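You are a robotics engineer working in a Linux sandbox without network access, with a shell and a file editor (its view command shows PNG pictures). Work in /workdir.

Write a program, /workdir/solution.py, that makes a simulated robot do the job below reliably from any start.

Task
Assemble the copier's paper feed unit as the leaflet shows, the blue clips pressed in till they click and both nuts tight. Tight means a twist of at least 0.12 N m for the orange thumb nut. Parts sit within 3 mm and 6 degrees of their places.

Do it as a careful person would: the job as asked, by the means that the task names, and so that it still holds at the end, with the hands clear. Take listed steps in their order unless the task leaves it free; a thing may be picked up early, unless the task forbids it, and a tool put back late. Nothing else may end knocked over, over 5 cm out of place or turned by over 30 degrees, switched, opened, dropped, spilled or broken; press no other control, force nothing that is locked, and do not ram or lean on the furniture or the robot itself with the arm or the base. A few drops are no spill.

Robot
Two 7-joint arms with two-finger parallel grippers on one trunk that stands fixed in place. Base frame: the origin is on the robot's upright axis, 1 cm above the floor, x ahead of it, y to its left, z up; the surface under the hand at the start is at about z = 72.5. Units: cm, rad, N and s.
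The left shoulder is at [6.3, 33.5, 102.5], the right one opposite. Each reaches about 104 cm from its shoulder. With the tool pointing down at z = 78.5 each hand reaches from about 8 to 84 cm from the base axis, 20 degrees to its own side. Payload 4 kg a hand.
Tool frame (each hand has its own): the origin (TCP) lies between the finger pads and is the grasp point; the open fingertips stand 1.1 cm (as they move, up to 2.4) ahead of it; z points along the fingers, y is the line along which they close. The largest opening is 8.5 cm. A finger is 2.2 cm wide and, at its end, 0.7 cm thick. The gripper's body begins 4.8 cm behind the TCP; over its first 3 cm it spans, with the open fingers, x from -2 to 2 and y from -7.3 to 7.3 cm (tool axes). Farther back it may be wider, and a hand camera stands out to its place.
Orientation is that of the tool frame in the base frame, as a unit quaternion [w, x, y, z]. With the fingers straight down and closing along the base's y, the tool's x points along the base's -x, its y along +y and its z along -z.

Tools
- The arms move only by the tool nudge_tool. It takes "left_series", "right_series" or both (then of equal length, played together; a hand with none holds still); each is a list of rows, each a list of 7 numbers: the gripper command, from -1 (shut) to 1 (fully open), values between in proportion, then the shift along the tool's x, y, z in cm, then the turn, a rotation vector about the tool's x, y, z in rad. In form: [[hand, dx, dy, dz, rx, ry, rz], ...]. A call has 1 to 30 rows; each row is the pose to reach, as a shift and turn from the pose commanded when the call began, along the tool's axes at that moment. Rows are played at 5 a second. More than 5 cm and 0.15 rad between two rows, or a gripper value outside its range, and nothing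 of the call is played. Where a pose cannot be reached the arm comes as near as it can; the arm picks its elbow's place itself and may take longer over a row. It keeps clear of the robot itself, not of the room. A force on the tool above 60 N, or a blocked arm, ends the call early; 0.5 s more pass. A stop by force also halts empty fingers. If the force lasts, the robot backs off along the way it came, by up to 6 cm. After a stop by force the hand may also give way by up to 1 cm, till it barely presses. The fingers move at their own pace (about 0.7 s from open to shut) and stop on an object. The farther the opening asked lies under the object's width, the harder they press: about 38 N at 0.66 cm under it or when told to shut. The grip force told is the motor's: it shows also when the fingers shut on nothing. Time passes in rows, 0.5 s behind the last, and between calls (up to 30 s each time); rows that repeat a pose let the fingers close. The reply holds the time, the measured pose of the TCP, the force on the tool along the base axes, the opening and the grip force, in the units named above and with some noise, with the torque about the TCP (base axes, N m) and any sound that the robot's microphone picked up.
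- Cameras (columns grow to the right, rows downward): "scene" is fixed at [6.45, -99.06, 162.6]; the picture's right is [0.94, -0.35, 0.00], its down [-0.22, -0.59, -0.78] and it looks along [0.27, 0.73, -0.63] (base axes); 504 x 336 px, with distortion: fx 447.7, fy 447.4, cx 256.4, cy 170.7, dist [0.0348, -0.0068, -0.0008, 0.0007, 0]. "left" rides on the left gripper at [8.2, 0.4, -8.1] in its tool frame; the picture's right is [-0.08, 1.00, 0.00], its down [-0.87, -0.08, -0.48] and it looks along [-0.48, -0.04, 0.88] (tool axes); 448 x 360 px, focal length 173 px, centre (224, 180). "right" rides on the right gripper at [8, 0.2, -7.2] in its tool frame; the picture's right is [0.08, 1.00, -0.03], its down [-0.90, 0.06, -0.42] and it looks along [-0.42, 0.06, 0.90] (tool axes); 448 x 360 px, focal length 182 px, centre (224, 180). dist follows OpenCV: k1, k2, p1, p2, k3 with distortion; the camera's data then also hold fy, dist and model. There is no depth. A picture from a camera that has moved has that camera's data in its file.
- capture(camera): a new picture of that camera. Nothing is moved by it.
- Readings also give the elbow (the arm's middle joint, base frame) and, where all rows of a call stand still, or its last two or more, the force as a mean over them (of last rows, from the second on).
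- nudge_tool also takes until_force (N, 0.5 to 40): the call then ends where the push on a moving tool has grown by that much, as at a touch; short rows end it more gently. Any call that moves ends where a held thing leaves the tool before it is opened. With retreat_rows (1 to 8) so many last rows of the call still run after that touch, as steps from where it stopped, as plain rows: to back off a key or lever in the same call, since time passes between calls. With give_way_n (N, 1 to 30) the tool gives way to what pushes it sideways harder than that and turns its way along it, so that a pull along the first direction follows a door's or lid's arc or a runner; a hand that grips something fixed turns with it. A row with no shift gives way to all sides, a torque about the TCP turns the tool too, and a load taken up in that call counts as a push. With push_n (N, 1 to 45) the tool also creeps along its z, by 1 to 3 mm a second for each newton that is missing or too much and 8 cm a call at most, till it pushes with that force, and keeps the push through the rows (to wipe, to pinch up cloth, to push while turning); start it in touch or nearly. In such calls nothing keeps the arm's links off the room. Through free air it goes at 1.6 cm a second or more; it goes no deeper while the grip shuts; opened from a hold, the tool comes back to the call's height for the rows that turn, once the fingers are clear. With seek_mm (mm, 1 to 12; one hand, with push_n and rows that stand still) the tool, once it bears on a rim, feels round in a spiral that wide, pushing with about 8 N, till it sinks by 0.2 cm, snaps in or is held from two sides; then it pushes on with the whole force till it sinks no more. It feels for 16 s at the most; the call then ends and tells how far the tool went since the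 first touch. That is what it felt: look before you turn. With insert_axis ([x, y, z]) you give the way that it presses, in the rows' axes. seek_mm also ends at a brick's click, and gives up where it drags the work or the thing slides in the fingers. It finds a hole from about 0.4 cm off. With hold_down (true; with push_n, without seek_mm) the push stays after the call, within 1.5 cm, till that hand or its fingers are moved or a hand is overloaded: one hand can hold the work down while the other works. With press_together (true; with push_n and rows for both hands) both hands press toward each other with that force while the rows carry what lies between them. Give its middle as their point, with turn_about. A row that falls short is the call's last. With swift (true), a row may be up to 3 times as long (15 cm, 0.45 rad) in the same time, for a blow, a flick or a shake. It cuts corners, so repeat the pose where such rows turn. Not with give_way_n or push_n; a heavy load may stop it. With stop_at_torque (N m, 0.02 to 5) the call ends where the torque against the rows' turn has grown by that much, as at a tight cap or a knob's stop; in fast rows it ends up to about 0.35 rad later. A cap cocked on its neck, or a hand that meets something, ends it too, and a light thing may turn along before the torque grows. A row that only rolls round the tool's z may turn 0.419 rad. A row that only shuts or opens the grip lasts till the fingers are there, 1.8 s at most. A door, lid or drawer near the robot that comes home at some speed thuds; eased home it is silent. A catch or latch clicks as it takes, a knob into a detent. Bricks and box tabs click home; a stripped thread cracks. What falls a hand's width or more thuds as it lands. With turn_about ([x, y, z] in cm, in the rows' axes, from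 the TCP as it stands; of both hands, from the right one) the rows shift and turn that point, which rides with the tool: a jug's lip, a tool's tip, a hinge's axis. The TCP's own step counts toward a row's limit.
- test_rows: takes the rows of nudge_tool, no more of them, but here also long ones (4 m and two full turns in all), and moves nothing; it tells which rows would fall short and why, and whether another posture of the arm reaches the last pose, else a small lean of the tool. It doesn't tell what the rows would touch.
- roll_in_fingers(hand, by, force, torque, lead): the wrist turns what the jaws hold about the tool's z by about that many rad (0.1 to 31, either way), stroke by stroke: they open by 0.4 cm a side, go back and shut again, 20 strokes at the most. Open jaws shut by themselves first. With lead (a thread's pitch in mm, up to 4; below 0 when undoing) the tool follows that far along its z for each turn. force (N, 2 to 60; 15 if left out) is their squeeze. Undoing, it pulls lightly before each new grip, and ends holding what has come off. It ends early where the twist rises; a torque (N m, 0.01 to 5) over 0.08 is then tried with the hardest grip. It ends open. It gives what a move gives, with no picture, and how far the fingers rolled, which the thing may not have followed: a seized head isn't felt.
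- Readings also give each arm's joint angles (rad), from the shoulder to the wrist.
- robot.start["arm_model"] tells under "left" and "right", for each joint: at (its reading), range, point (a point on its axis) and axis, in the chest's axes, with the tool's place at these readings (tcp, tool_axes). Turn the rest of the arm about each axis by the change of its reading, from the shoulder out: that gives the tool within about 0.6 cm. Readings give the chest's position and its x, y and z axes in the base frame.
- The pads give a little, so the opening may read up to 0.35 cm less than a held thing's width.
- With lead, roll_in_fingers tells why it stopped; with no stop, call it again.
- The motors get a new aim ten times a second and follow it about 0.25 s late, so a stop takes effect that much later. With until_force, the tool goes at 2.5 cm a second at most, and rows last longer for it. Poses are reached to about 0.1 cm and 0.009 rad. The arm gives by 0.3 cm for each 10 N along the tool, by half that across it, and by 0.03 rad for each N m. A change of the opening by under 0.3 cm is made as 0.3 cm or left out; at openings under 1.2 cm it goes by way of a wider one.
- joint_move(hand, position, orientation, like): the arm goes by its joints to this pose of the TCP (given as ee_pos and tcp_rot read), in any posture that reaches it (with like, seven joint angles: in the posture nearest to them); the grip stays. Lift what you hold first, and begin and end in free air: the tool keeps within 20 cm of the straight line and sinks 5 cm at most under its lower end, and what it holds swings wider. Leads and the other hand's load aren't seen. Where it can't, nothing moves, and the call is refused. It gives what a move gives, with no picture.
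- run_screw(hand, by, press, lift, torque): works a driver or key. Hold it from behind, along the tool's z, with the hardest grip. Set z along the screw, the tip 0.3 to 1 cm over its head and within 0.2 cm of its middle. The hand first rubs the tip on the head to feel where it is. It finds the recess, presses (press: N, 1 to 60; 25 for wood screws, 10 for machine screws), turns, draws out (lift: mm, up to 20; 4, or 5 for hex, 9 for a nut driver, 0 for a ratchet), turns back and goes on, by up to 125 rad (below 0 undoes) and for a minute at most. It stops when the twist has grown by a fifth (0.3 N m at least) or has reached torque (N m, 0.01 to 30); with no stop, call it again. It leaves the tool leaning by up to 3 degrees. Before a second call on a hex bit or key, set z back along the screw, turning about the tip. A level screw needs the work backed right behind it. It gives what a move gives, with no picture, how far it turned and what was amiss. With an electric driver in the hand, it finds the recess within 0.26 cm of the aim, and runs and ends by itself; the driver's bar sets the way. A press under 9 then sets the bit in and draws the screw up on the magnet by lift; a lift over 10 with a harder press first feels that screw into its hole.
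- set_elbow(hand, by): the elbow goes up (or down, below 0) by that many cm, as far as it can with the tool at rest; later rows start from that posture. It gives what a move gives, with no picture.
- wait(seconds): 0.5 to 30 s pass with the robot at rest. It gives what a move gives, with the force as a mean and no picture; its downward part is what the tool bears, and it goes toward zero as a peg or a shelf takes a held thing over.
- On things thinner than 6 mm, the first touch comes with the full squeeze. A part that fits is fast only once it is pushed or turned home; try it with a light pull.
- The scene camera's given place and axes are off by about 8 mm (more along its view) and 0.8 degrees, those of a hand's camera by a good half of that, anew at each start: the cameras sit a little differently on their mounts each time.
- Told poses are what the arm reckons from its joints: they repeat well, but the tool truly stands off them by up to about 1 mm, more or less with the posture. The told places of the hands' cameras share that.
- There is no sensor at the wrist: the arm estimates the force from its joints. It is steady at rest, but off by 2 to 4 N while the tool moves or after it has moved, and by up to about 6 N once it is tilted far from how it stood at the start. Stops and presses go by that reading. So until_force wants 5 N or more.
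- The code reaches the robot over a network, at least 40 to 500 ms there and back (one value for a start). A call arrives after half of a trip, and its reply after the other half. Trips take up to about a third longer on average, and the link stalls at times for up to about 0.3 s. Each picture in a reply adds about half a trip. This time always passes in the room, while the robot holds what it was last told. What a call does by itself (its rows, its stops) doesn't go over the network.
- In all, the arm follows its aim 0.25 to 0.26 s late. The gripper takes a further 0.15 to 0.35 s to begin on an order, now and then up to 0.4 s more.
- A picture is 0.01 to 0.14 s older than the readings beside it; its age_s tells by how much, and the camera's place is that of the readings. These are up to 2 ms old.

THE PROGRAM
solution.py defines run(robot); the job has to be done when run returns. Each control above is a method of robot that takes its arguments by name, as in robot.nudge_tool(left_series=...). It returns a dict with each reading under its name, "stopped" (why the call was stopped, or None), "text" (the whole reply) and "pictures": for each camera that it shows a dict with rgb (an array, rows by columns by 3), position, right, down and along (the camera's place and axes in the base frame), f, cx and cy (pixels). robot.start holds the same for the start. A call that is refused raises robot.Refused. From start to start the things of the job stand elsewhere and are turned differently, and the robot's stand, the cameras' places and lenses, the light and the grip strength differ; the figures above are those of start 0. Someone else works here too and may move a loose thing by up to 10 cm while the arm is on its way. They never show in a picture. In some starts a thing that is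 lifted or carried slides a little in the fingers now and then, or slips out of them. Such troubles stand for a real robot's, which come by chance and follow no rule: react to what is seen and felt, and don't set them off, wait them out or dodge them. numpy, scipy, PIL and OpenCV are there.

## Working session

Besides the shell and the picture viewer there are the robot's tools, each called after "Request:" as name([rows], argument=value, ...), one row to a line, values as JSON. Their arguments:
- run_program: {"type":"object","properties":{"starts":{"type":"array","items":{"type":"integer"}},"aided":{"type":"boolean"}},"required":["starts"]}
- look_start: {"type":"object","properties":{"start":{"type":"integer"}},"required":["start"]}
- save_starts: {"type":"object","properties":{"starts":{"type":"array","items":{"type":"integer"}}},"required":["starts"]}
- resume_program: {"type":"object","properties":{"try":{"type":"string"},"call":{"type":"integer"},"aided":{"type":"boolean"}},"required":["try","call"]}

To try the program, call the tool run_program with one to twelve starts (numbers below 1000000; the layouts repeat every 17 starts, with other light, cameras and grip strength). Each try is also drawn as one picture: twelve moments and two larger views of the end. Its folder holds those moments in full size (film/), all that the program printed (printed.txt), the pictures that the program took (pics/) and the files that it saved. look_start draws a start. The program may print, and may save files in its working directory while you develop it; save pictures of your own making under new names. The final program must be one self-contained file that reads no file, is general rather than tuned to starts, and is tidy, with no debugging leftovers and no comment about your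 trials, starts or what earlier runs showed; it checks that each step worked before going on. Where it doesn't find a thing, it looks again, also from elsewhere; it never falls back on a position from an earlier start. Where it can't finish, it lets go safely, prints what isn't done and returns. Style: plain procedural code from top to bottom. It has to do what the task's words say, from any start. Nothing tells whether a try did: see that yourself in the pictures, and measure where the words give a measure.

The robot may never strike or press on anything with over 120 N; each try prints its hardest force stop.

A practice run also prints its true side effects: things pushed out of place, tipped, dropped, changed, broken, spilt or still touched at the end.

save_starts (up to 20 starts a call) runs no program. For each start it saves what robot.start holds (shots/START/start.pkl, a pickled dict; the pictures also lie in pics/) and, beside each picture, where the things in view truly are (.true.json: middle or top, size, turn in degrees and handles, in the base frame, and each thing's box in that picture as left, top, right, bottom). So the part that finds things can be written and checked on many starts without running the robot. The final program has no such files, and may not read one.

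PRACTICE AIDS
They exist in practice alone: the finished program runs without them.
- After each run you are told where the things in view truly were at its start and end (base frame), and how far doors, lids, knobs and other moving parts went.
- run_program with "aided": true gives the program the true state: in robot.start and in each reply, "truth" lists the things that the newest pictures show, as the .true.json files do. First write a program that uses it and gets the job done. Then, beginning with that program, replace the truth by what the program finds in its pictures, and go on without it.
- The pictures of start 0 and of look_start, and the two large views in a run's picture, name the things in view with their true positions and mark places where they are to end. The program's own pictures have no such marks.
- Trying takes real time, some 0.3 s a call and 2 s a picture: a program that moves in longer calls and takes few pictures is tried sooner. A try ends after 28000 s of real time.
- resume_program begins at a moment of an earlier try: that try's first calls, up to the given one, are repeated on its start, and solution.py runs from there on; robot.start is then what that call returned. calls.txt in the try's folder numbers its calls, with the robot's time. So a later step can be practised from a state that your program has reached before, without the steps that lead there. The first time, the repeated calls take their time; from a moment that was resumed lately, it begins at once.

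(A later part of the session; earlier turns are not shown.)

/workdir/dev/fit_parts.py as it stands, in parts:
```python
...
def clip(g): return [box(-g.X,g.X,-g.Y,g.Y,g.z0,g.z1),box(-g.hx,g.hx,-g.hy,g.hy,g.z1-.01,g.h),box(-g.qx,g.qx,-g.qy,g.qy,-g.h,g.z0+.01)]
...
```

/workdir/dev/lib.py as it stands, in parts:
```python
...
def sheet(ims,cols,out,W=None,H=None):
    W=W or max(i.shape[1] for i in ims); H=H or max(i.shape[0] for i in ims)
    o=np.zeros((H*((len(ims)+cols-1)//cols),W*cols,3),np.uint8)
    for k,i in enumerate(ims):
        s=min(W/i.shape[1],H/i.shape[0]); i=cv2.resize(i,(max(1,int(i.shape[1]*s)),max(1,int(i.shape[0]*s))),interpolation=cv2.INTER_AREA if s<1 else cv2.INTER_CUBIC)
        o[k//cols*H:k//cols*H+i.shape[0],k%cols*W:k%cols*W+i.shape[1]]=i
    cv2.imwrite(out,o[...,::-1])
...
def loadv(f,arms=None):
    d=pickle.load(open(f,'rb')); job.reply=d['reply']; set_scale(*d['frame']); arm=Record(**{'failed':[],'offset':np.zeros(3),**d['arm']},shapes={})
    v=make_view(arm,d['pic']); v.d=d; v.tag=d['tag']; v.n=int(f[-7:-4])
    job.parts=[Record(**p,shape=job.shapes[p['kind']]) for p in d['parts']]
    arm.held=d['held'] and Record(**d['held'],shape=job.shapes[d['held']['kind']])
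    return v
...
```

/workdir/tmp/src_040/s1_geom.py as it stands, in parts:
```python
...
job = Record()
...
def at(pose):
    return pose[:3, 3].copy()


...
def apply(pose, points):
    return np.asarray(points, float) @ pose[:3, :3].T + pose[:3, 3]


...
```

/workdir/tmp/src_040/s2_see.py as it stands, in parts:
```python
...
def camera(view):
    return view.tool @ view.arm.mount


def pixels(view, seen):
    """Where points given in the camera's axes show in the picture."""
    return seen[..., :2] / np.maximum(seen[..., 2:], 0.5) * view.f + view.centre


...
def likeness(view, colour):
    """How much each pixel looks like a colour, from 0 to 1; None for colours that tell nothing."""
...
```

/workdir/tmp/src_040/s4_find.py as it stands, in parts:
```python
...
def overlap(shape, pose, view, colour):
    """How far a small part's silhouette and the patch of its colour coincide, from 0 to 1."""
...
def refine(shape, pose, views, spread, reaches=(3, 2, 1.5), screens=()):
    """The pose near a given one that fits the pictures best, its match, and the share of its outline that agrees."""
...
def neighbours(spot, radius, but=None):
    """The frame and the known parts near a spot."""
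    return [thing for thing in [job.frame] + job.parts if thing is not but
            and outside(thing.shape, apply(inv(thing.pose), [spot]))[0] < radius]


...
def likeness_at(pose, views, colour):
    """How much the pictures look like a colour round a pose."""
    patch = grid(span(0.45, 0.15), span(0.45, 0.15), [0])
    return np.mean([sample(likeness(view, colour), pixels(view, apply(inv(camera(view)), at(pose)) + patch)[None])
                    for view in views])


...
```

```bash
cd /workdir; ls runs | tail -20; cat dev/pics.py dev/endpics.py dev/lib.py dev/dbg.py
```

```text
039_start443
039_start444
040_start500
040_start501
040_start502
040_start503
040_start504
040_start505
040_start506
040_start507
041_start508
041_start509
041_start510
041_start511
041_start512
041_start513
042_start445
042_start446
042_start447
042_start512
from lib import *
ims=[]
for a in sys.argv[1:]:
    d,ns=a.split(':'); R,s=d.split('_')
    for n in ns.split(','):
        im=np.asarray(pickle.load(open('/workdir/runs/%03d_start%s/v%03d.pkl'%(int(R),s,int(n)),'rb'))['pic']['rgb'])[::-1,::-1].copy()[90:]
        cv2.putText(im,d+':'+n,(3,14),0,.5,(255,0,255),1); ims.append(im)
sheet(ims,min(len(ims),3),'/workdir/tmp/a.png')
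import sys,glob,cv2,numpy as np
ims=[]
for s in sys.argv[2:]:
    d='/workdir/runs/%s_start%s'%(sys.argv[1],s)
    f=cv2.imread(d+'/film.png'); print(f.shape, sorted(glob.glob(d+'/film/*'))[-3:])
    p=sorted(glob.glob(d+'/pics/*.png'))[-1]
    im=cv2.imread(p)[::-1,::-1].copy(); cv2.putText(im,s,(3,14),0,.5,(255,0,255),1); ims.append(im)
cv2.imwrite('/workdir/tmp/a.png',np.hstack(ims))
import os; os.environ['OPENBLAS_NUM_THREADS']='1'
import glob,pickle,json,time,sys
for _f in sorted(glob.glob('/workdir/src/s*.py')): exec(compile(open(_f).read(),_f,'exec'))
np.set_printoptions(suppress=True,linewidth=170,precision=3)
def sheet(ims,cols,out,W=None,H=None):
    W=W or max(i.shape[1] for i in ims); H=H or max(i.shape[0] for i in ims)
    o=np.zeros((H*((len(ims)+cols-1)//cols),W*cols,3),np.uint8)
    for k,i in enumerate(ims):
        s=min(W/i.shape[1],H/i.shape[0]); i=cv2.resize(i,(max(1,int(i.shape[1]*s)),max(1,int(i.shape[0]*s))),interpolation=cv2.INTER_AREA if s<1 else cv2.INTER_CUBIC)
        o[k//cols*H:k//cols*H+i.shape[0],k%cols*W:k%cols*W+i.shape[1]]=i
    cv2.imwrite(out,o[...,::-1])
def draw(v,items,s=4,crop=8,text=None,bare=False):
    im=cv2.resize(np.clip(v.image,0,255).astype(np.uint8),None,fx=s,fy=s,interpolation=cv2.INTER_CUBIC); allp=[]
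    if bare: v=Record(**{**vars(v),'hand':make_shape([box('black',90,91,90,91,90,91)],10)})
    for shape,pose in items:
        e=outline(shape,v,inv(camera(v))@pose); allp.append(pixels(v,apply(inv(camera(v))@pose,shape.corners)))
        for p,k in zip(e.uv,e.rim): cv2.circle(im,tuple(np.round(((p+.5)*s-.5)*16).astype(int)),16,(255,0,0) if k else (0,255,0),-1,cv2.LINE_AA,4)
    if crop and allp:
        p=np.vstack(allp); lo=np.clip(p.min(0)-crop,0,[440,350]); hi=np.maximum(p.max(0)+crop,lo+8); im=im[int(lo[1]*s):int(hi[1]*s),int(lo[0]*s):int(hi[0]*s)]
    im=im[::-1,::-1].copy()
    if text: cv2.putText(im,text,(2,int(im.shape[1]/14)),0,im.shape[1]/450,(255,0,255),max(1,int(im.shape[1]/250)),cv2.LINE_AA)
    return im
def q2T(p,q):
    M=shift(p); M[:3,:3]=Rotation.from_quat(np.roll(q,-1)).as_matrix(); return M
NAMES={'pad spring':'spring','cork separation pad':'pad','white bearing':'bearing','green pick roller shaft':'green shaft','black transport roller shaft':'black shaft','paper guide':'guide','blue bearing clip':'clip','orange thumb nut':'nut'}
def set_scale(pose,s):
    if abs(getattr(job,'_s',0)-s)>1e-3:
        job._s=s; set_frame(pose,s)
        job.shapes={k:make_shape(v,0.25 if 'shaft' in k or k=='guide' else 0.14,s) for k,v in part_solids().items()}
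    job.frame.pose=job.room.pose=job.fixtures.pose=pose
def loadv(f,arms=None):
    d=pickle.load(open(f,'rb')); job.reply=d['reply']; set_scale(*d['frame']); arm=Record(**{'failed':[],'offset':np.zeros(3),**d['arm']},shapes={})
    v=make_view(arm,d['pic']); v.d=d; v.tag=d['tag']; v.n=int(f[-7:-4])
    job.parts=[Record(**p,shape=job.shapes[p['kind']]) for p in d['parts']]
    arm.held=d['held'] and Record(**d['held'],shape=job.shapes[d['held']['kind']])
    return v
def load_run(d,tag):
    out=[]
    for f in sorted(glob.glob(d+'/v*.pkl')):
        if pickle.load(open(f,'rb'))['tag']==tag: out.append(loadv(f))
        elif out: break
    return out
def truths(views):
    T={}
    for v in views:
        for t in v.d['truth']:
            if t['name'] in NAMES: T[(NAMES[t['name']],)+tuple(t['centre'])]=t
    return T
def log(*a): print(*a)
job.in_vain=[]; job.setbacks=0
job.parts=[]

import pickle, time
np.set_printoptions(suppress=True, linewidth=170, precision=3)
job.count = 0
job.tag = ""
def log(*a):
    with open("log.txt", "a") as f: print("%.0f c%d" % (job.reply.get("clock", 0), job.calls), *[round(float(x), 2) if isinstance(x, (float, np.floating)) else x for x in a], file=f)
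def snap(arm):
    r = job.robot.capture(camera=arm.name)
    job.count += 1
    job.truth = r.get("truth") or []
    pickle.dump(dict(pic=r["pictures"][arm.name], truth=job.truth, tag=job.tag, reply={k: v for k, v in job.reply.items() if k not in ("pictures", "truth")},
                     arm={k: v for k, v in vars(arm).items() if k not in ("held", "shapes")}, frame=(job.frame.pose, job.scale),
                     held=arm.held and {k: v for k, v in vars(arm.held).items() if k not in ("shape", "views")},
                     parts=[{k: v for k, v in vars(p).items() if k not in ("shape", "views")} for p in job.parts]), open("v%03d.pkl" % job.count, "wb"))
    v = make_view(arm, r["pictures"][arm.name]); v.n = job.count
    return v
job.calls = 0
class Counted:
    def __init__(self, robot): self.r = robot; self.start = robot.start; self.Refused = robot.Refused
    def __getattr__(self, name):
        def f(**kw):
            job.calls += 1
            r = getattr(self.r, name)(**kw)
            if name in ("nudge_tool", "roll_in_fingers", "wait", "joint_move"):
                h = kw.get("hand") or ("left" if "left_series" in kw else "right")
                opts = {k: v for k, v in kw.items() if "series" not in k}
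                extra = {k: v for k, v in r.items() if v and not k.startswith(("left_", "right_", "chest")) and "joints allow" not in k and k not in ("text", "clock", "pictures", "truth") and not k.startswith("stopped ")}
                if "as was asked" in extra.get("stopped", ""): extra["stopped"] = "touch"
                with open("moves.txt", "a") as o:
                    print(job.calls, r.get("clock"), h[0], name[:5], len(kw.get(h + "_series", [])), opts or "", np.round(apply(inv(job.frame.pose), r[h + "_ee_pos"]), 2), "F", r[h + "_wrist_force"], "w", r[h + "_gripper_width"], r[h + "_gripper_force"], "q", np.round(r[h + "_joint angles"], 1).tolist(), "E", round(r[h + "_elbow"][2]), extra or "", file=o)
            elif name == "test_rows" and "fall short" in r["text"]:
                with open("moves.txt", "a") as o: print(job.calls, "test", r["text"][:170], file=o)
            return r
        return f

def checkpoint(tag):
    job.tag = tag
    log("==", tag, "cpu", round(time.process_time()))
NAMES={'pad spring':'spring','cork separation pad':'pad','white bearing':'bearing','green pick roller shaft':'green shaft','black transport roller shaft':'black shaft','paper guide':'guide','blue bearing clip':'clip','orange thumb nut':'nut'}
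def truly(p):
    mid = apply(p.pose, (p.shape.low + p.shape.high) / 2)
    ts = [t for t in job.truth if NAMES.get(t["name"]) == p.kind]
    if not ts: return "T?"
    t = min(ts, key=lambda t: norm(t["centre"] - mid))
    return "T%s t%d" % ((t["centre"] - mid).round(1).tolist(), t["tilt"])
_survey, _run = survey, run
def survey():
    tag, job.tag = job.tag, "survey"; _survey(); job.tag = tag
def run(robot):
    _run(Counted(robot))
    log("END", [k for k in SEATS if open_seats(k)])
    if "extra" in globals(): extra()
def peek(arm):
    snap(arm)
    return [(t["name"][:6], np.round(apply(inv(job.frame.pose), t["centre"]), 1).tolist(), int(t["yaw"]), int(t["tilt"])) for t in job.truth if ("nut" in t["name"] and norm(t["centre"] - at(arm.pose)) < 6) or "guide" in t["name"]]
_log = log
def log(*a):
    if a[0] == "SETBACK" and not isinstance(a[1], Setback):
        import traceback; a += (traceback.format_exc(),)
    _log(*a)
```

```bash
cd /workdir; cat src/s6*.py; for s in 445 446 447 512; do ls runs/042_start$s/v*.pkl | tail -2; done
```

```text
# ---------------------------------------------------------------- taking and fitting a part

ENTRY = {  # how far above its seat a part can first touch, and below what height it has found its way in
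    "spring": (0.8, 0.35), "pad": (0.5, 0.25), "bearing": (2.4, 0.4), "green shaft": (1.05, 0.42),
    "black shaft": (1.05, 0.3), "clip": (0.54, 0.38), "guide": (1.25, 0.35), "nut": (0.84, 0.6),
}
THREAD, PITCH, THREAD_TURN = 0.5, 0.08, 25.0  # how far a nut goes down, how far per turn, and the least it turns
GIVE = 0.047  # how far the arm's aim lies beyond what it presses on, for each newton
PATIENCE = 12  # setbacks in a row


def lift(arm, height, aside=0.0):
    """Raises the held part, but does not pull on one that is fast."""
    if not glide(arm, shift(Z * height + aside) @ arm.pose, 0.5, until_force=9) and job.reply["stopped"]:
        raise Setback(f"the {arm.held.kind} is stuck")


def draw_out(arm):
    """Raises the part just taken. One that lies under a fitted shaft is first drawn aside."""
    def is_clear(way):
        return all(gap_between(part.shape, shift(way + Z * height) @ part.pose, other) > 0.1
                   for other in above for height in np.arange(1, 5, 0.5))

    part = arm.held
    above = [other for other in neighbours(at(part.pose), 3, part)
             if other is not job.frame and other.seat and other.kind in LONG and part.kind not in LONG]
    if not is_clear(0):
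        ways = (job.frame.pose[:3, 1] * y for y in sorted(span(5, 0.25), key=abs))
        lift(arm, 0.15, next((way for way in ways if is_clear(way)
                              and hand_fits(arm, shift(way + 0.15 * Z) @ arm.pose, arm.width, -0.2)), 0))
    lift(arm, 5 if above else 1.5)


def pick(plan):
    arm, part = plan.arm, plan.part
    arm.opening = 8.5
    travel(arm, backed(part.pose @ plan.grip, HOVER))
    if part.kind != "spring":  # its open coils show no clear outline from the side
        view = snap(arm)
        from_above = unit(at(camera(view)) - at(part.pose))[2] > 0.65
        seen = refine(part.shape, part.pose, [view], [0.15, 0.15, 0.005 if from_above else 0.15, 1e-4, 1e-4, 0.02],
                      screens=neighbours(at(part.pose), 4, part))
        log("hover", job.count, at(seen.pose) - at(part.pose), seen.agree, seen.score / part.score)
        if seen.agree < 0.55 * part.agree or norm(at(seen.pose) - at(part.pose)) > 0.4:
            raise Setback(f"the {part.kind} has moved")
        part.pose = seen.pose
    grasp, arm.opening = part.pose @ plan.grip, plan.width + plan.spare
    play(arm, [arm.pose] + path(arm, [backed(grasp, 2.5)], 1.5))
    if not glide(arm, grasp, 0.5, until_force=8) and norm(at(measured(arm)) - at(grasp)) > 0.2:
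        raise Setback(f"the fingers met something beside the {part.kind}")
    squeeze, dent = 0.9, 0.35
    if part.kind == "pad" and plan.width > 3:  # end to end it bows, so the grip is light and must not drag on the board
        squeeze, dent = 0.2, 1.0
        glide(arm, backed(grasp, -0.6), 0.15, until_force=6)
        glide(arm, backed(arm.pose, 0.32))
    width = set_opening(arm, max(plan.width - squeeze, 0))
    log("grip", width, plan.width, float(reading(arm, "gripper_force")))
    if not -dent < width - plan.width < 0.15 or width < 0.2 or reading(arm, "gripper_force") < 1:
        set_opening(arm, max(width + 0.4, plan.width + plan.spare))
        job.in_vain.append(part)
        forget(part)
        raise Setback(f"the fingers missed the {part.kind}")
    arm.held, arm.width, arm.taken_from = part, width, part.pose
    arm.in_hand = shift(at(inv(measured(arm)) @ grasp) * [1, 0, 1]) @ inv(plan.grip)
    draw_out(arm)


def check_hold(arm):
    """Measures how the part sits in the fingers, and gives the picture."""
    part, view = arm.held, snap(arm)
    in_tool = [Record(**{**vars(view), "tool": np.eye(4)})]
    firm = refine(part.shape, arm.in_hand, in_tool, [0.012, 0.012, 0.012, 0.002, 0.002, 0.002])
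    if part.kind in LONG:
        tilts, slides, least_agree = span(0.15, 0.015), np.arange(-0.1, 1.2, 0.03), 0.55
    else:
        tilts, slides, least_agree = [0], np.arange(0.1, 0.8, 0.03), 0.75
    least_agree = max(least_agree, firm.agree + (0 if "shaft" in part.kind else 0.1))
    pivot = shift(Z * arm.in_hand[2, 3])
    tilted = [pivot @ turn(Y * tilt) @ inv(pivot) @ arm.in_hand for tilt in tilts]
    sunk = best(sweep(part.shape, tilted, in_tool, -slides[:, None] * view.tool[2, :3]))
    slid = refine(part.shape, sunk.pose, in_tool, [0.012, 0.012, 0.1, 0.002, 0.02, 0.002])
    fit = slid if slid.score > 1.1 * firm.score + 0.7 and slid.agree > least_agree else firm
    log("hold", view.n, *[(at(f.pose - arm.in_hand).round(2).tolist(), round(float(turn_of(f.pose @ inv(arm.in_hand))[1]), 2), round(float(f.score), 1), round(float(f.agree), 2)) for f in (firm, slid)], "SLID" if fit is slid else "", truly(Record(**{**vars(part), "pose": view.tool @ fit.pose})))
    arm.in_hand, part.pose = fit.pose, view.tool @ fit.pose
    return view


def aim(arm, seat):
    """The tool's pose that puts the held part in its seat, by one picture of both the part and the frame."""
    view = check_hold(arm)

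    def moved(x):
        return shift(at(seat)) @ nudged(x) @ shift(-at(seat))

    x, agree = adjust([(view, frame_outline)], lambda x: [inv(camera(view)) @ moved(x) @ job.frame.pose],
                      [0.1] * 3 + [0.002, 0.002, 0.005], (6, 4, 3, 2, 1.5))
    log("frame", x, agree)
    if agree[0] < 0.42 or norm(x[:3]) > 0.4:
        job.frame_known = False
        raise Setback("the frame has moved")
    goal = moved(x) @ seat @ inv(arm.in_hand)
    if not hand_fits(arm, goal, arm.width, -0.2):
        raise Setback(f"the {arm.held.kind} sits badly in the fingers")
    return goal


def lower(arm, goal):
    """Goes down toward the goal till something bears, and gives the height left."""
    glide(arm, shift(-Z * 0.35) @ goal, 0.15, until_force=6)
    log("lowered", at(measured(arm)) - at(goal))
    return measured(arm)[2, 3] - goal[2, 3]


def feel_rim(arm, goal, entry):
    """Touches the rim beside a shallow seat with the held part, and gives the goal at its true height."""
    beside = goal @ shift(Y * 0.45)
    glide(arm, shift(Z * (entry + 0.4)) @ beside)
    goal = shift(Z * np.clip(lower(arm, beside) - entry, -0.3, 0.3)) @ goal
    log("rim", at(goal)[2] - at(beside)[2])
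    glide(arm, shift(Z * (entry + 0.25)) @ goal @ shift(Y * 0.45))
    return goal


def circle(pose, radius):
    return [shift([radius * np.cos(a), radius * np.sin(a), 0]) @ pose for a in np.arange(10) * 0.7]


def feel_in(arm, goal, enough):
    """Lowers the held part. While it bears on a rim, it circles under a light push till it sinks in."""
    height = lower(arm, goal)
    for radius in (0.06, 0.1, 0.14, 0.18, 0.23, 0.28, 0.34):
        if height < enough or clicked():
            break
        play(arm, circle(shift(Z * (height - 0.18)) @ goal, radius))
        log("ring", radius, at(measured(arm)) - at(goal), reading(arm, "wrist_force"))
        if measured(arm)[2, 3] - goal[2, 3] < height - 0.07:
            glide(arm, shift(Z * (height - 0.2)) @ goal)
            height = lower(arm, goal)
    return height < enough or clicked()


def let_go(arm):
    arm.held.pose, arm.held = measured(arm) @ arm.in_hand, None
    set_opening(arm, arm.width + 0.6)
    glide(arm, backed(arm.pose, HOVER), 1.0)


def clicked():
    return "snap" in job.sounds or "click" in job.sounds


def press_clip(arm):
    """Presses and eases off. Till the clip clicks, it does so again, harder and rocking it."""
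    for force, radius in ((38, 0), (45, 0.15), (45, 0.3)):
        if not clicked():
            play(arm, circle(arm.pose, radius) * (1 + (radius > 0)) + [arm.pose], push_n=force)
            glide(arm, backed(arm.pose, GIVE * norm(reading(arm, "wrist_force"))), 0.5)
            log("push", force, job.sounds, reading(arm, "wrist_force"))
    if not clicked():
        raise Setback("the clip did not click")


def tighten_nut(arm, goal, seat):
    """Runs the nut down its stud till the twist has risen twice, as a single rise may be noise."""
    lowest = np.r_[at(goal)[:2], seat[2, 3] + fingertip(arm.width) - 0.2 * job.scale]
    rolled, rises, misses = 0.0, 0, 0
    for _ in range(10):
        torque = 0.3 if rolled < 2 * THREAD_TURN else 0.2  # weak pads slip under the higher one
        job.reply = job.robot.roll_in_fingers(hand=arm.name, by=31, torque=torque, lead=10 * PITCH)
        rolled += job.reply["fingers rolled"]
        arm.pose, stopped = measured(arm), job.reply["stopped"] or ""
        log("roll", rolled, at(measured(arm)) - lowest, lowest[2] - goal[2, 3], job.reply["stopped"], job.reply.get("heard"), peek(arm))
        if "rose to the torque" in stopped or "turns too hard" in stopped:
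            rises += 1 if rolled > THREAD_TURN else 0.5
        if rises >= 2:
            return
        misses += "nothing" in stopped
        if misses > 1:
            raise Setback("the nut came off its stud")
        set_opening(arm, arm.width + 0.8)
        play(arm, [shift(lowest + Z * max(THREAD - rolled * PITCH / (2 * np.pi), 0.1)) @ attitude(arm.pose)])
    job.setbacks = PATIENCE
    raise Setback("the nut did not come tight")


def sits(part, views):
    """Whether the pictures show a part where it was put."""
    seen = refine(part.shape, part.pose, views, [0.05] * 3 + [0.01] * 3, screens=neighbours(at(part.pose), 12, part))
    log("sits", part.kind, job.count, at(seen.pose) - at(part.pose), seen.score, seen.agree, truly(part))
    return seen.agree > 0.35 and norm(at(seen.pose) - at(part.pose)) < 0.3


def fit_part(plan):
    arm, part = plan.arm, plan.part
    (entry, enough), job.sounds = job.scale * np.array(ENTRY[part.kind]), ""
    for _ in range(2):
        travel(arm, shift(Z * (entry + 1.5)) @ plan.target @ inv(arm.in_hand))
        goal = aim(arm, plan.target)
        glide(arm, shift(Z * (entry + 0.5)) @ goal, 0.5)
        goal = aim(arm, plan.target)
        if part.kind in ("pad", "clip", "nut"):
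            goal = feel_rim(arm, goal, entry)
        glide(arm, shift(Z * (entry + 0.25)) @ goal)
        if feel_in(arm, goal, enough):
            break
        lift(arm, goal[2, 3] + entry + 1.5 - arm.pose[2, 3])
    else:
        raise Setback(f"the {part.kind} did not go in")
    if part.kind == "clip":
        press_clip(arm)
    if part.kind == "nut":
        tighten_nut(arm, goal, plan.target)
    let_go(arm)
    part.pose, part.slack = goal @ arm.in_hand, 0.25 * ("shaft" in part.kind)
    if not (part.kind in ("clip", "nut") or sits(part, [snap(arm)])
            or sits(part, look_closely(at(part.pose), 16, 0.2) or [snap(arm)])):
        forget(part)
        raise Setback(f"the {part.kind} is not in its seat")
    part.pose, part.seat = plan.target, min(SEATS[part.kind], key=lambda seat: norm(at(seat_pose(seat) - plan.target)))


def set_down(arm, place):
    travel(arm, shift(Z * 1.5) @ place @ inv(arm.in_hand))
    check_hold(arm)
    goal = shift(-Z * 0.2) @ place @ inv(arm.in_hand)
    glide(arm, shift(Z * 0.8) @ goal, 0.5)
    if lower(arm, goal) > 0.4:
        lower(arm, goal)
    let_go(arm)


def holding(arm):
    return arm.held and abs(reading(arm, "gripper_width") - arm.width) < 0.25


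def recover(arm):
    """Frees a hand after a setback: what it holds goes back where it lay, and what it lost counts as missing."""
    with suppress(*job.mishaps):
        if holding(arm):
            lift(arm, 3)
            set_down(arm, arm.taken_from)
    with suppress(*job.mishaps):
        if holding(arm):
            glide(arm, shift(below(at(arm.pose)) - at(arm.pose)) @ arm.pose, 0.3, until_force=6)
    with suppress(*job.mishaps):
        if arm.held:
            part, arm.held = arm.held, None
            part.pose = measured(arm) @ arm.in_hand
            forget(part)
            set_opening(arm, arm.width + 0.6)
        if arm.pose[2, 3] < job.frame.pose[2, 3] + 12:
            glide(arm, backed(arm.pose, 3), 1.0)


# ---------------------------------------------------------------- the job

def seat_pose(seat):
    return job.frame.pose @ shift(job.scale * np.array(seat))


def open_seats(kind):
    return [seat_pose(seat) for seat in SEATS[kind] if all(part.seat != seat for part in job.parts)]


def advance(kind):
    """Fits one part of this kind, or makes one move that is needed before that."""
    if not job.frame_known:
        find_frame()
        survey()
    if not loose(kind):
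        search(kind)
    part = inspect(loose(kind)[-1 - job.setbacks // 2 % len(loose(kind))])
    seats = [(seat, 0.05 * norm(at(seat) - at(part.pose))) for seat in open_seats(kind)]
    pinches = PINCHES[kind] if kind in LONG + ROUND else PINCHES[kind][:1]
    plan = rest_of(part) == 0 and plan_move(part, seats, pinches, [0] if kind == "nut" else [0, 0.2])
    if plan:
        log("plan fit", plan.arm.name, at(inv(plan.grip)), split(plan.arm, part.pose @ plan.grip)[3:], split(plan.arm, plan.target @ plan.grip)[3:])
        pick(plan)
        fit_part(plan)
        return
    first, second = (plan_shifting, plan_righting) if job.setbacks % 3 == 2 else (plan_righting, plan_shifting)
    plan, others = first(part) or second(part), loose_neighbours(part, 3.5)
    if not plan and others:
        plan = plan_shifting(inspect(others[job.setbacks % len(others)]))
    if not plan:
        raise Setback(f"no hand can take the {kind}")
    log("plan move", plan.part.kind, plan.arm.name, plan.width, at(inv(plan.grip)), split(plan.arm, plan.part.pose @ plan.grip)[3:], split(plan.arm, plan.target @ plan.grip))
    pick(plan)
    set_down(plan.arm, plan.target)


def assemble():
    """Fits the parts in the leaflet's order, and stops at the first kind that cannot be fitted."""
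    for kind in SEATS:
        for _ in range(18 + 6 * len(SEATS[kind])):
            if not open_seats(kind) or job.setbacks >= PATIENCE:
                break
            checkpoint(kind)
            try:
                advance(kind)
                job.setbacks = 0
            except job.mishaps as setback:
                log("SETBACK", setback)
                print(f"Setback: {setback}.")
                job.setbacks, job.trouble = job.setbacks + 1, setback
                for arm in job.arms:
                    recover(arm)
        if open_seats(kind):
            return


def review():
    """Looks at the unit once more. A clip or nut that does not show in its seat counts as not fitted."""
    fasteners = [part for part in job.parts if part.seat and part.kind in ("clip", "nut")]
    views = fasteners and look_closely(at(job.frame.pose) + 5 * Z, 20, 0.15)
    for part in fasteners:
        log("review", part.kind, [likeness_at(part.pose, [view], CUES[part.kind][0]) for view in views])
        if views and likeness_at(part.pose, views, CUES[part.kind][0]) < 0.2:
            job.trouble = f"a {part.kind} does not show in its seat"
            forget(part)


def run(robot):
    set_up(robot)
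    assemble()
    with suppress(*job.mishaps):
        review()
    for arm in job.arms:
        with suppress(*job.mishaps):
            park(arm)
    left = [f"{len(open_seats(kind))} x {kind}" for kind in SEATS if open_seats(kind)]
    print(f"Not fitted: {', '.join(left)} ({job.trouble})." if left else "The feed unit is assembled.")
runs/042_start445/v150.pkl
runs/042_start445/v151.pkl
runs/042_start446/v161.pkl
runs/042_start446/v162.pkl
runs/042_start447/v155.pkl
runs/042_start447/v156.pkl
runs/042_start512/v156.pkl
runs/042_start512/v157.pkl
```

```bash
cd /workdir; sed -n 1,146p src/s4_find.py; grep -n "def look_closely" -A28 src/*.py
```

```text
# ---------------------------------------------------------------- finding the parts

CELL = 0.15
MAP_X, MAP_Y = span(54, CELL), span(25, CELL) - 3
UPRIGHT, ON_HEAD, ON_END, ON_SIDE = 0 * X, np.pi * X, np.pi / 2 * X, np.pi / 2 * Y
TIPS = "tips"  # set down this way, a part tips into a better one
WEDGED = "wedged"  # a part stands this way only between other things
RESTS = {  # how each kind can lie, best first, with the turn about the vertical after which it looks the same
    "spring": [(UPRIGHT, 0), (0.5 * X, TIPS), (ON_END, np.pi)],
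    "pad": [(UPRIGHT, np.pi), (0.95 * X, TIPS), (1.33 * Y, TIPS), (ON_END, 2 * np.pi), (ON_HEAD, np.pi)],
    "bearing": [(UPRIGHT, np.pi), (ON_END, 2 * np.pi), (ON_SIDE, 2 * np.pi), (ON_HEAD, np.pi)],
    "green shaft": [(UPRIGHT, 2 * np.pi)],
    "black shaft": [(UPRIGHT, 2 * np.pi)],
    "clip": [(UPRIGHT, np.pi), (1.68 * Y, 2 * np.pi), (ON_HEAD, np.pi), (2.11 * X, 2 * np.pi)],
    "guide": [(UPRIGHT, np.pi), (0.95 * X, TIPS), (ON_END, WEDGED), (2.62 * X, 2 * np.pi), (2.92 * X, TIPS),
              (ON_HEAD, np.pi)],
    "nut": [(UPRIGHT, 0), (ON_END, 2 * np.pi), (ON_HEAD, 0)],
}
CUES = {  # what gives a kind away from above: a likeness, the solids that have it and their height; the least match
    "green shaft": ("green", "green", 3.0, 6.0),
    "black shaft": ("black", "black", 3.0, 6.0),
    "guide": ("pale", "grey", 1.2, 12.5),
    "clip": ("blue", "blue", 0.8, 2.8),
    "nut": ("orange", "orange", 1.0, 1.2),
    "pad": ("warm or black", "cork", 1.3, 6.5),
    "bearing": ("glint", "white", 1.3, 2.8),
    "spring": ("glint", "steel", 0.8, 0.7),
}


def edge_maps(view, colour):
    """For 16 outward directions: how much each pixel looks like an edge, or like the rim of a colour."""
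    if ("edges", colour) not in view.maps:
        image = view.image if colour is None else likeness(view, colour)
        gx, gy = (cv2.Sobel(image, cv2.CV_32F, d, 1 - d) / 8 for d in (1, 0))
        slopes = [cv2.addWeighted(gx, np.cos(a), gy, np.sin(a), 0) for a in np.arange(8) * np.pi / 8]
        if colour is None:
            strength = np.sqrt(np.einsum("kijc,kijc->kij", slopes, slopes) / 3)
            strength = np.maximum(strength - np.roll(strength, 4, 0), 0)
            maps = np.tile(strength / (strength + 7), (2, 1, 1))
        else:
            maps = np.clip(3 * np.r_[slopes, -np.array(slopes)], 0, 1)
        view.maps["edges", colour] = np.pad((255 * maps).astype(np.uint8), ((0, 0), (40, 40), (40, 40)))
    return view.maps["edges", colour]


def face_match(pose, view, offsets):
    """How well the face that the pad turns to the camera has its colour."""
    facing = unit(at(camera(view)) - at(pose)) @ pose[:3, 2]
    points = apply(pose, grid(span(1.4, 0.7), span(0.5, 0.5), [0.28 * np.sign(facing)])) + offsets[:, None]
    like = likeness(view, "warm" if facing > 0 else "pale or black")
    return 7 * abs(facing) * (sample(like, pixels(view, apply(inv(camera(view)), points))).mean(1) - 0.5)


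def match(shape, pose, view, offsets, screens):
    """How well the shape matches the picture when it is shifted by each offset: about its matching outline, in cm."""
    to_camera = inv(camera(view))
    edge = outline(shape, view, to_camera @ pose, screens)
    middle = apply(to_camera, at(pose))
    moves = pixels(view, apply(to_camera, at(pose) + offsets)) - pixels(view, middle)
    reach = min(int(np.abs(moves).max()) + 1, 40)
    u, v = np.round(edge.uv).astype(int).T + 40 - reach
    weight = (edge.length * middle[2] / view.f).astype(np.float32)
    score = np.zeros((2 * reach + 1,) * 2, np.float32)
    for colour in [None] + [c for c in set(edge.colours) if likeness(view, c) is not None]:
        k = weight > 0 if colour is None else edge.rim & (edge.colours == colour)
        windows = np.lib.stride_tricks.sliding_window_view(edge_maps(view, colour), score.shape, (1, 2))
        direction = np.round(heading(edge.normal[k].T) * 8 / np.pi).astype(int) % 16
        score += np.tensordot(weight[k], windows[direction, v[k], u[k]], 1) / 255 - 0.25 * weight[k].sum()
    score = sample(score, (moves + reach)[None])[0]
    return score + face_match(pose, view, offsets) if "cork" in shape.by_colour else score


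def overlap(shape, pose, view, colour):
    """How far a small part's silhouette and the patch of its colour coincide, from 0 to 1."""
    placed = inv(camera(view)) @ pose
    rays = at(placed) + grid(span(2, 0.1), span(2, 0.1), [0])
    rays = rays[in_sight(view, rays)]
    u, v = np.round(pixels(view, rays)).astype(int).T
    inside, coloured = blocked(shape, apply(inv(placed), 2 * rays), at(inv(placed))), likeness(view, colour)[v, u] > 0.2
    return (inside & coloured).sum() / max((inside | coloured).sum(), 1)


def refine(shape, pose, views, spread, reaches=(3, 2, 1.5), screens=()):
    """The pose near a given one that fits the pictures best, its match, and the share of its outline that agrees."""
    def moved(x):
        return shift(x[:3]) @ turned(pose, x[3:])

    def trace(view, placed):
        return outline(shape, view, placed, screens)

    to_cameras = [inv(camera(view)) for view in views]
    x, agree = adjust([(view, trace) for view in views], lambda x: to_cameras @ moved(x), spread, reaches)
    score = np.mean([match(shape, moved(x), view, np.zeros((1, 3)), screens) for view in views])
    for colour in {"blue", "orange"} & set(shape.by_colour):
        score += 15 * np.mean([max(overlap(shape, moved(x), view, colour) - 0.6, 0) for view in views])
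    return Record(pose=moved(x), score=score, agree=agree.mean())


def best(fits):
    return max(fits, key=lambda fit: fit.score)


def leading(fits, count):
    return sorted(fits, key=lambda fit: -fit.score)[:count]


def neighbours(spot, radius, but=None):
    """The frame and the known parts near a spot."""
    return [thing for thing in [job.frame] + job.parts if thing is not but
            and outside(thing.shape, apply(inv(thing.pose), [spot]))[0] < radius]


def sweep(shape, poses, views, offsets, screens=()):
    """Each pose, shifted by the offset at which it matches best."""
    scores = [sum(match(shape, pose, view, offsets, screens) for view in views) for pose in poses]
    return [Record(pose=shift(offsets[s.argmax()]) @ pose, score=s.max()) for pose, s in zip(poses, scores)]


def clutter(shape, pose, view, screens):
    """The share of a part's surroundings that is neither plain board nor a known thing."""
    angle, eye = np.arange(24) * np.pi / 12, at(camera(view))
    ring = at(pose) + (shape.high.max() * 1.4 + 0.6) * np.c_[np.cos(angle), np.sin(angle), 0 * angle]
    for screen in screens:
        ring = ring[~blocked(screen.shape, apply(inv(screen.pose), 2 * ring - eye), apply(inv(screen.pose), eye), 0.3)]
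    seen = apply(inv(camera(view)), ring)
    u, v = pixels(view, seen[in_sight(view, seen, 0.3)]).astype(int).T
    share = likeness(view, "pale or black")[v, u].sum() / len(angle)
    return share * (1 if (inv(job.frame.pose) @ pose)[1, 3] > -18 else 0.3)  # the floor shows past the near edge


def paler_inside(shape, pose, view, screens):
    """The share of a part's rim that is pale inside and not outside."""
    edge = outline(shape, view, inv(camera(view)) @ pose, screens)
    if not edge.rim.any():
        return 0.0
    inner, outer = (sample(likeness(view, "pale"), (edge.uv + d * edge.normal)[None])[0] for d in (-3, 3))
    return max((inner - outer)[edge.rim].mean(), 0.0)


def likeness_at(pose, views, colour):
    """How much the pictures look like a colour round a pose."""
    patch = grid(span(0.45, 0.15), span(0.45, 0.15), [0])
    return np.mean([sample(likeness(view, colour), pixels(view, apply(inv(camera(view)), at(pose)) + patch)[None])
                    for view in views])

src/s4_find.py:343:def look_closely(spot, distance, aside):
src/s4_find.py-344-    """Two pictures of a spot, by the nearer hand if it can."""
src/s4_find.py-345-    for arm, farther in product(nearest_arms(spot), (0, 3, 7)):
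src/s4_find.py-346-        views = look_at(arm, spot, distance + farther, (-aside, aside))
src/s4_find.py-347-        if views:
src/s4_find.py-348-            return views
src/s4_find.py-349-    return []
src/s4_find.py-350-
src/s4_find.py-351-
src/s4_find.py-352-def loose(kind):
src/s4_find.py-353-    return [part for part in job.parts if part.kind == kind and part.seat is None]
src/s4_find.py-354-
src/s4_find.py-355-
src/s4_find.py-356-def loose_neighbours(part, radius):
src/s4_find.py-357-    return [other for other in neighbours(at(part.pose), radius, part)
src/s4_find.py-358-            if other is not job.frame and other.seat is None and other.kind not in LONG]
src/s4_find.py-359-
src/s4_find.py-360-
src/s4_find.py-361-def forget(part):
src/s4_find.py-362-    job.parts, job.last_seen = [other for other in job.parts if other is not part], at(part.pose)
src/s4_find.py-363-
src/s4_find.py-364-
src/s4_find.py-365-def below(spot):
src/s4_find.py-366-    return np.r_[spot[:2], job.frame.pose[2, 3]]
src/s4_find.py-367-
src/s4_find.py-368-
src/s4_find.py-369-def inspect(part):
src/s4_find.py-370-    """Looks closely at a loose part and gives it as it lies now. After a setback, it also looks round the part."""
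src/s4_find.py-371-    views = look_closely(at(part.pose), 15.5 + 0.3 * part.shape.high.max(), 0.15 if part.kind == "spring" else 0.28)
```

```bash
cd /workdir/dev; cat > rv.py <<'E'
from lib import *
ims=[]
for s,ns in ((445,(150,151)),(446,(161,162)),(447,(155,156)),(512,(156,157))):
    for n in ns:
        v=loadv('/workdir/runs/042_start%d/v%03d.pkl'%(s,n))
        for p in job.parts:
            if p.kind=='nut':
                c=pixels(v,apply(inv(camera(v)),at(p.pose))).round().astype(int)
                r=22
                a=np.clip(v.image,0,255).astype(np.uint8)[c[1]-r:c[1]+r,c[0]-r:c[0]+r][::-1,::-1]
                l=(np.clip(likeness(v,'orange'),0,1)*255).astype(np.uint8)[c[1]-r:c[1]+r,c[0]-r:c[0]+r][::-1,::-1]
                ims.append(np.hstack([a,np.dstack([l]*3)]))
                print(s,n,round(float(likeness_at(p.pose,[v],'orange')),2),round(float(overlap(p.shape,p.pose,v,'orange')),2), round(float(refine(p.shape,p.pose,[v],[0.05]*3+[0.01]*3,screens=neighbours(at(p.pose),12,p)).agree),2))
sheet(ims,4,'/workdir/tmp/a.png',352,176)
E
python rv.py; grep -n "def likeness" -A42 ../src/s[123]*.py | head -70
```

```text
445 150 0.39 0.51 0.73
445 150 0.07 0.16 0.46
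445 151 0.1 0.19 0.52
445 151 0.01 0.08 0.47
446 161 0.65 0.77 0.71
446 161 0.31 0.39 0.77
446 162 0.15 0.2 0.51
446 162 0.6 0.75 0.72
447 155 1.0 0.68 0.73
447 155 0.19 0.23 0.67
447 156 0.96 0.64 0.89
447 156 0.27 0.48 0.73
512 156 0.73 0.84 0.93
512 156 0.13 0.23 0.62
512 157 0.33 0.44 0.85
512 157 0.34 0.46 0.8
../src/s2_see.py:63:def likeness(view, colour):
../src/s2_see.py-64-    """How much each pixel looks like a colour, from 0 to 1; None for colours that tell nothing."""
../src/s2_see.py-65-    if colour not in view.maps:
../src/s2_see.py-66-        r, g, b = view.image.transpose(2, 0, 1) + 10
../src/s2_see.py-67-        level = np.median(g[:180:4, ::4])
../src/s2_see.py-68-        if colour == "black":
../src/s2_see.py-69-            like = ramp(np.maximum(r, b) / level, 0.75, 0.3)
../src/s2_see.py-70-        elif colour == "hole":
../src/s2_see.py-71-            like = ramp(g / level, 1.0, 0.3)
../src/s2_see.py-72-        elif colour == "blue":
../src/s2_see.py-73-            like = ramp((b - r) / (b + r), 0.08, 0.3)
../src/s2_see.py-74-        elif colour == "green":
../src/s2_see.py-75-            like = ramp((g - np.maximum(r, b)) / g, 0.04, 0.2)
../src/s2_see.py-76-        elif colour == "orange":
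../src/s2_see.py-77-            like = ramp((r - g) / (r + g), 0.04, 0.2) * ramp((r - b) / (r + b), 0.2, 0.45)
../src/s2_see.py-78-        elif colour == "glint":
../src/s2_see.py-79-            contrast = cv2.morphologyEx(np.log(b), cv2.MORPH_GRADIENT, np.ones((7, 7)))
../src/s2_see.py-80-            plain = cv2.erode(cooler(view, -0.03, -0.01), np.ones((7, 7)))  # white may have the board's own tint
../src/s2_see.py-81-            like = np.maximum(likeness(view, "pale"), 0.5 * plain) * ramp(contrast, 0.2, 0.45)
../src/s2_see.py-82-        elif colour == "streaky":
../src/s2_see.py-83-            closed, opened = (cv2.morphologyEx(b, way, np.ones((7, 7))) for way in (cv2.MORPH_CLOSE, cv2.MORPH_OPEN))
../src/s2_see.py-84-            like = ramp(np.log(closed / opened), 0, 1)
../src/s2_see.py-85-        elif colour == "warm":
../src/s2_see.py-86-            like = ramp((r - b) / (r + b), 0.17, 0.27)
../src/s2_see.py-87-        elif " or " in colour:
../src/s2_see.py-88-            like = np.maximum(*(likeness(view, name) for name in colour.split(" or ")))
../src/s2_see.py-89-        elif colour == "pale":
../src/s2_see.py-90-            like = cooler(view, 0.025, 0.07)
../src/s2_see.py-91-        else:
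../src/s2_see.py-92-            like = None
../src/s2_see.py-93-        view.maps[colour] = like
../src/s2_see.py-94-    return view.maps[colour]
../src/s2_see.py-95-
../src/s2_see.py-96-
../src/s2_see.py-97-def outline(shape, view, placed, screens=()):
../src/s2_see.py-98-    """The edge points of a shape, placed in the camera's axes, that the picture shows."""
../src/s2_see.py-99-    eye = at(inv(placed))
../src/s2_see.py-100-    sight = unit(eye - shape.points)
../src/s2_see.py-101-    one, other = (sight * shape.one).sum(1), (sight * shape.other).sum(1)
../src/s2_see.py-102-    i = np.flatnonzero(np.where(shape.smooth, one * other < 0, (one > 0) | (other > 0) | shape.hollow))
../src/s2_see.py-103-    i = i[in_sight(view, apply(placed, shape.points[i]))]
../src/s2_see.py-104-    i = i[~blocked(shape, shape.points[i], eye)]
../src/s2_see.py-105-    for screen in screens:
```

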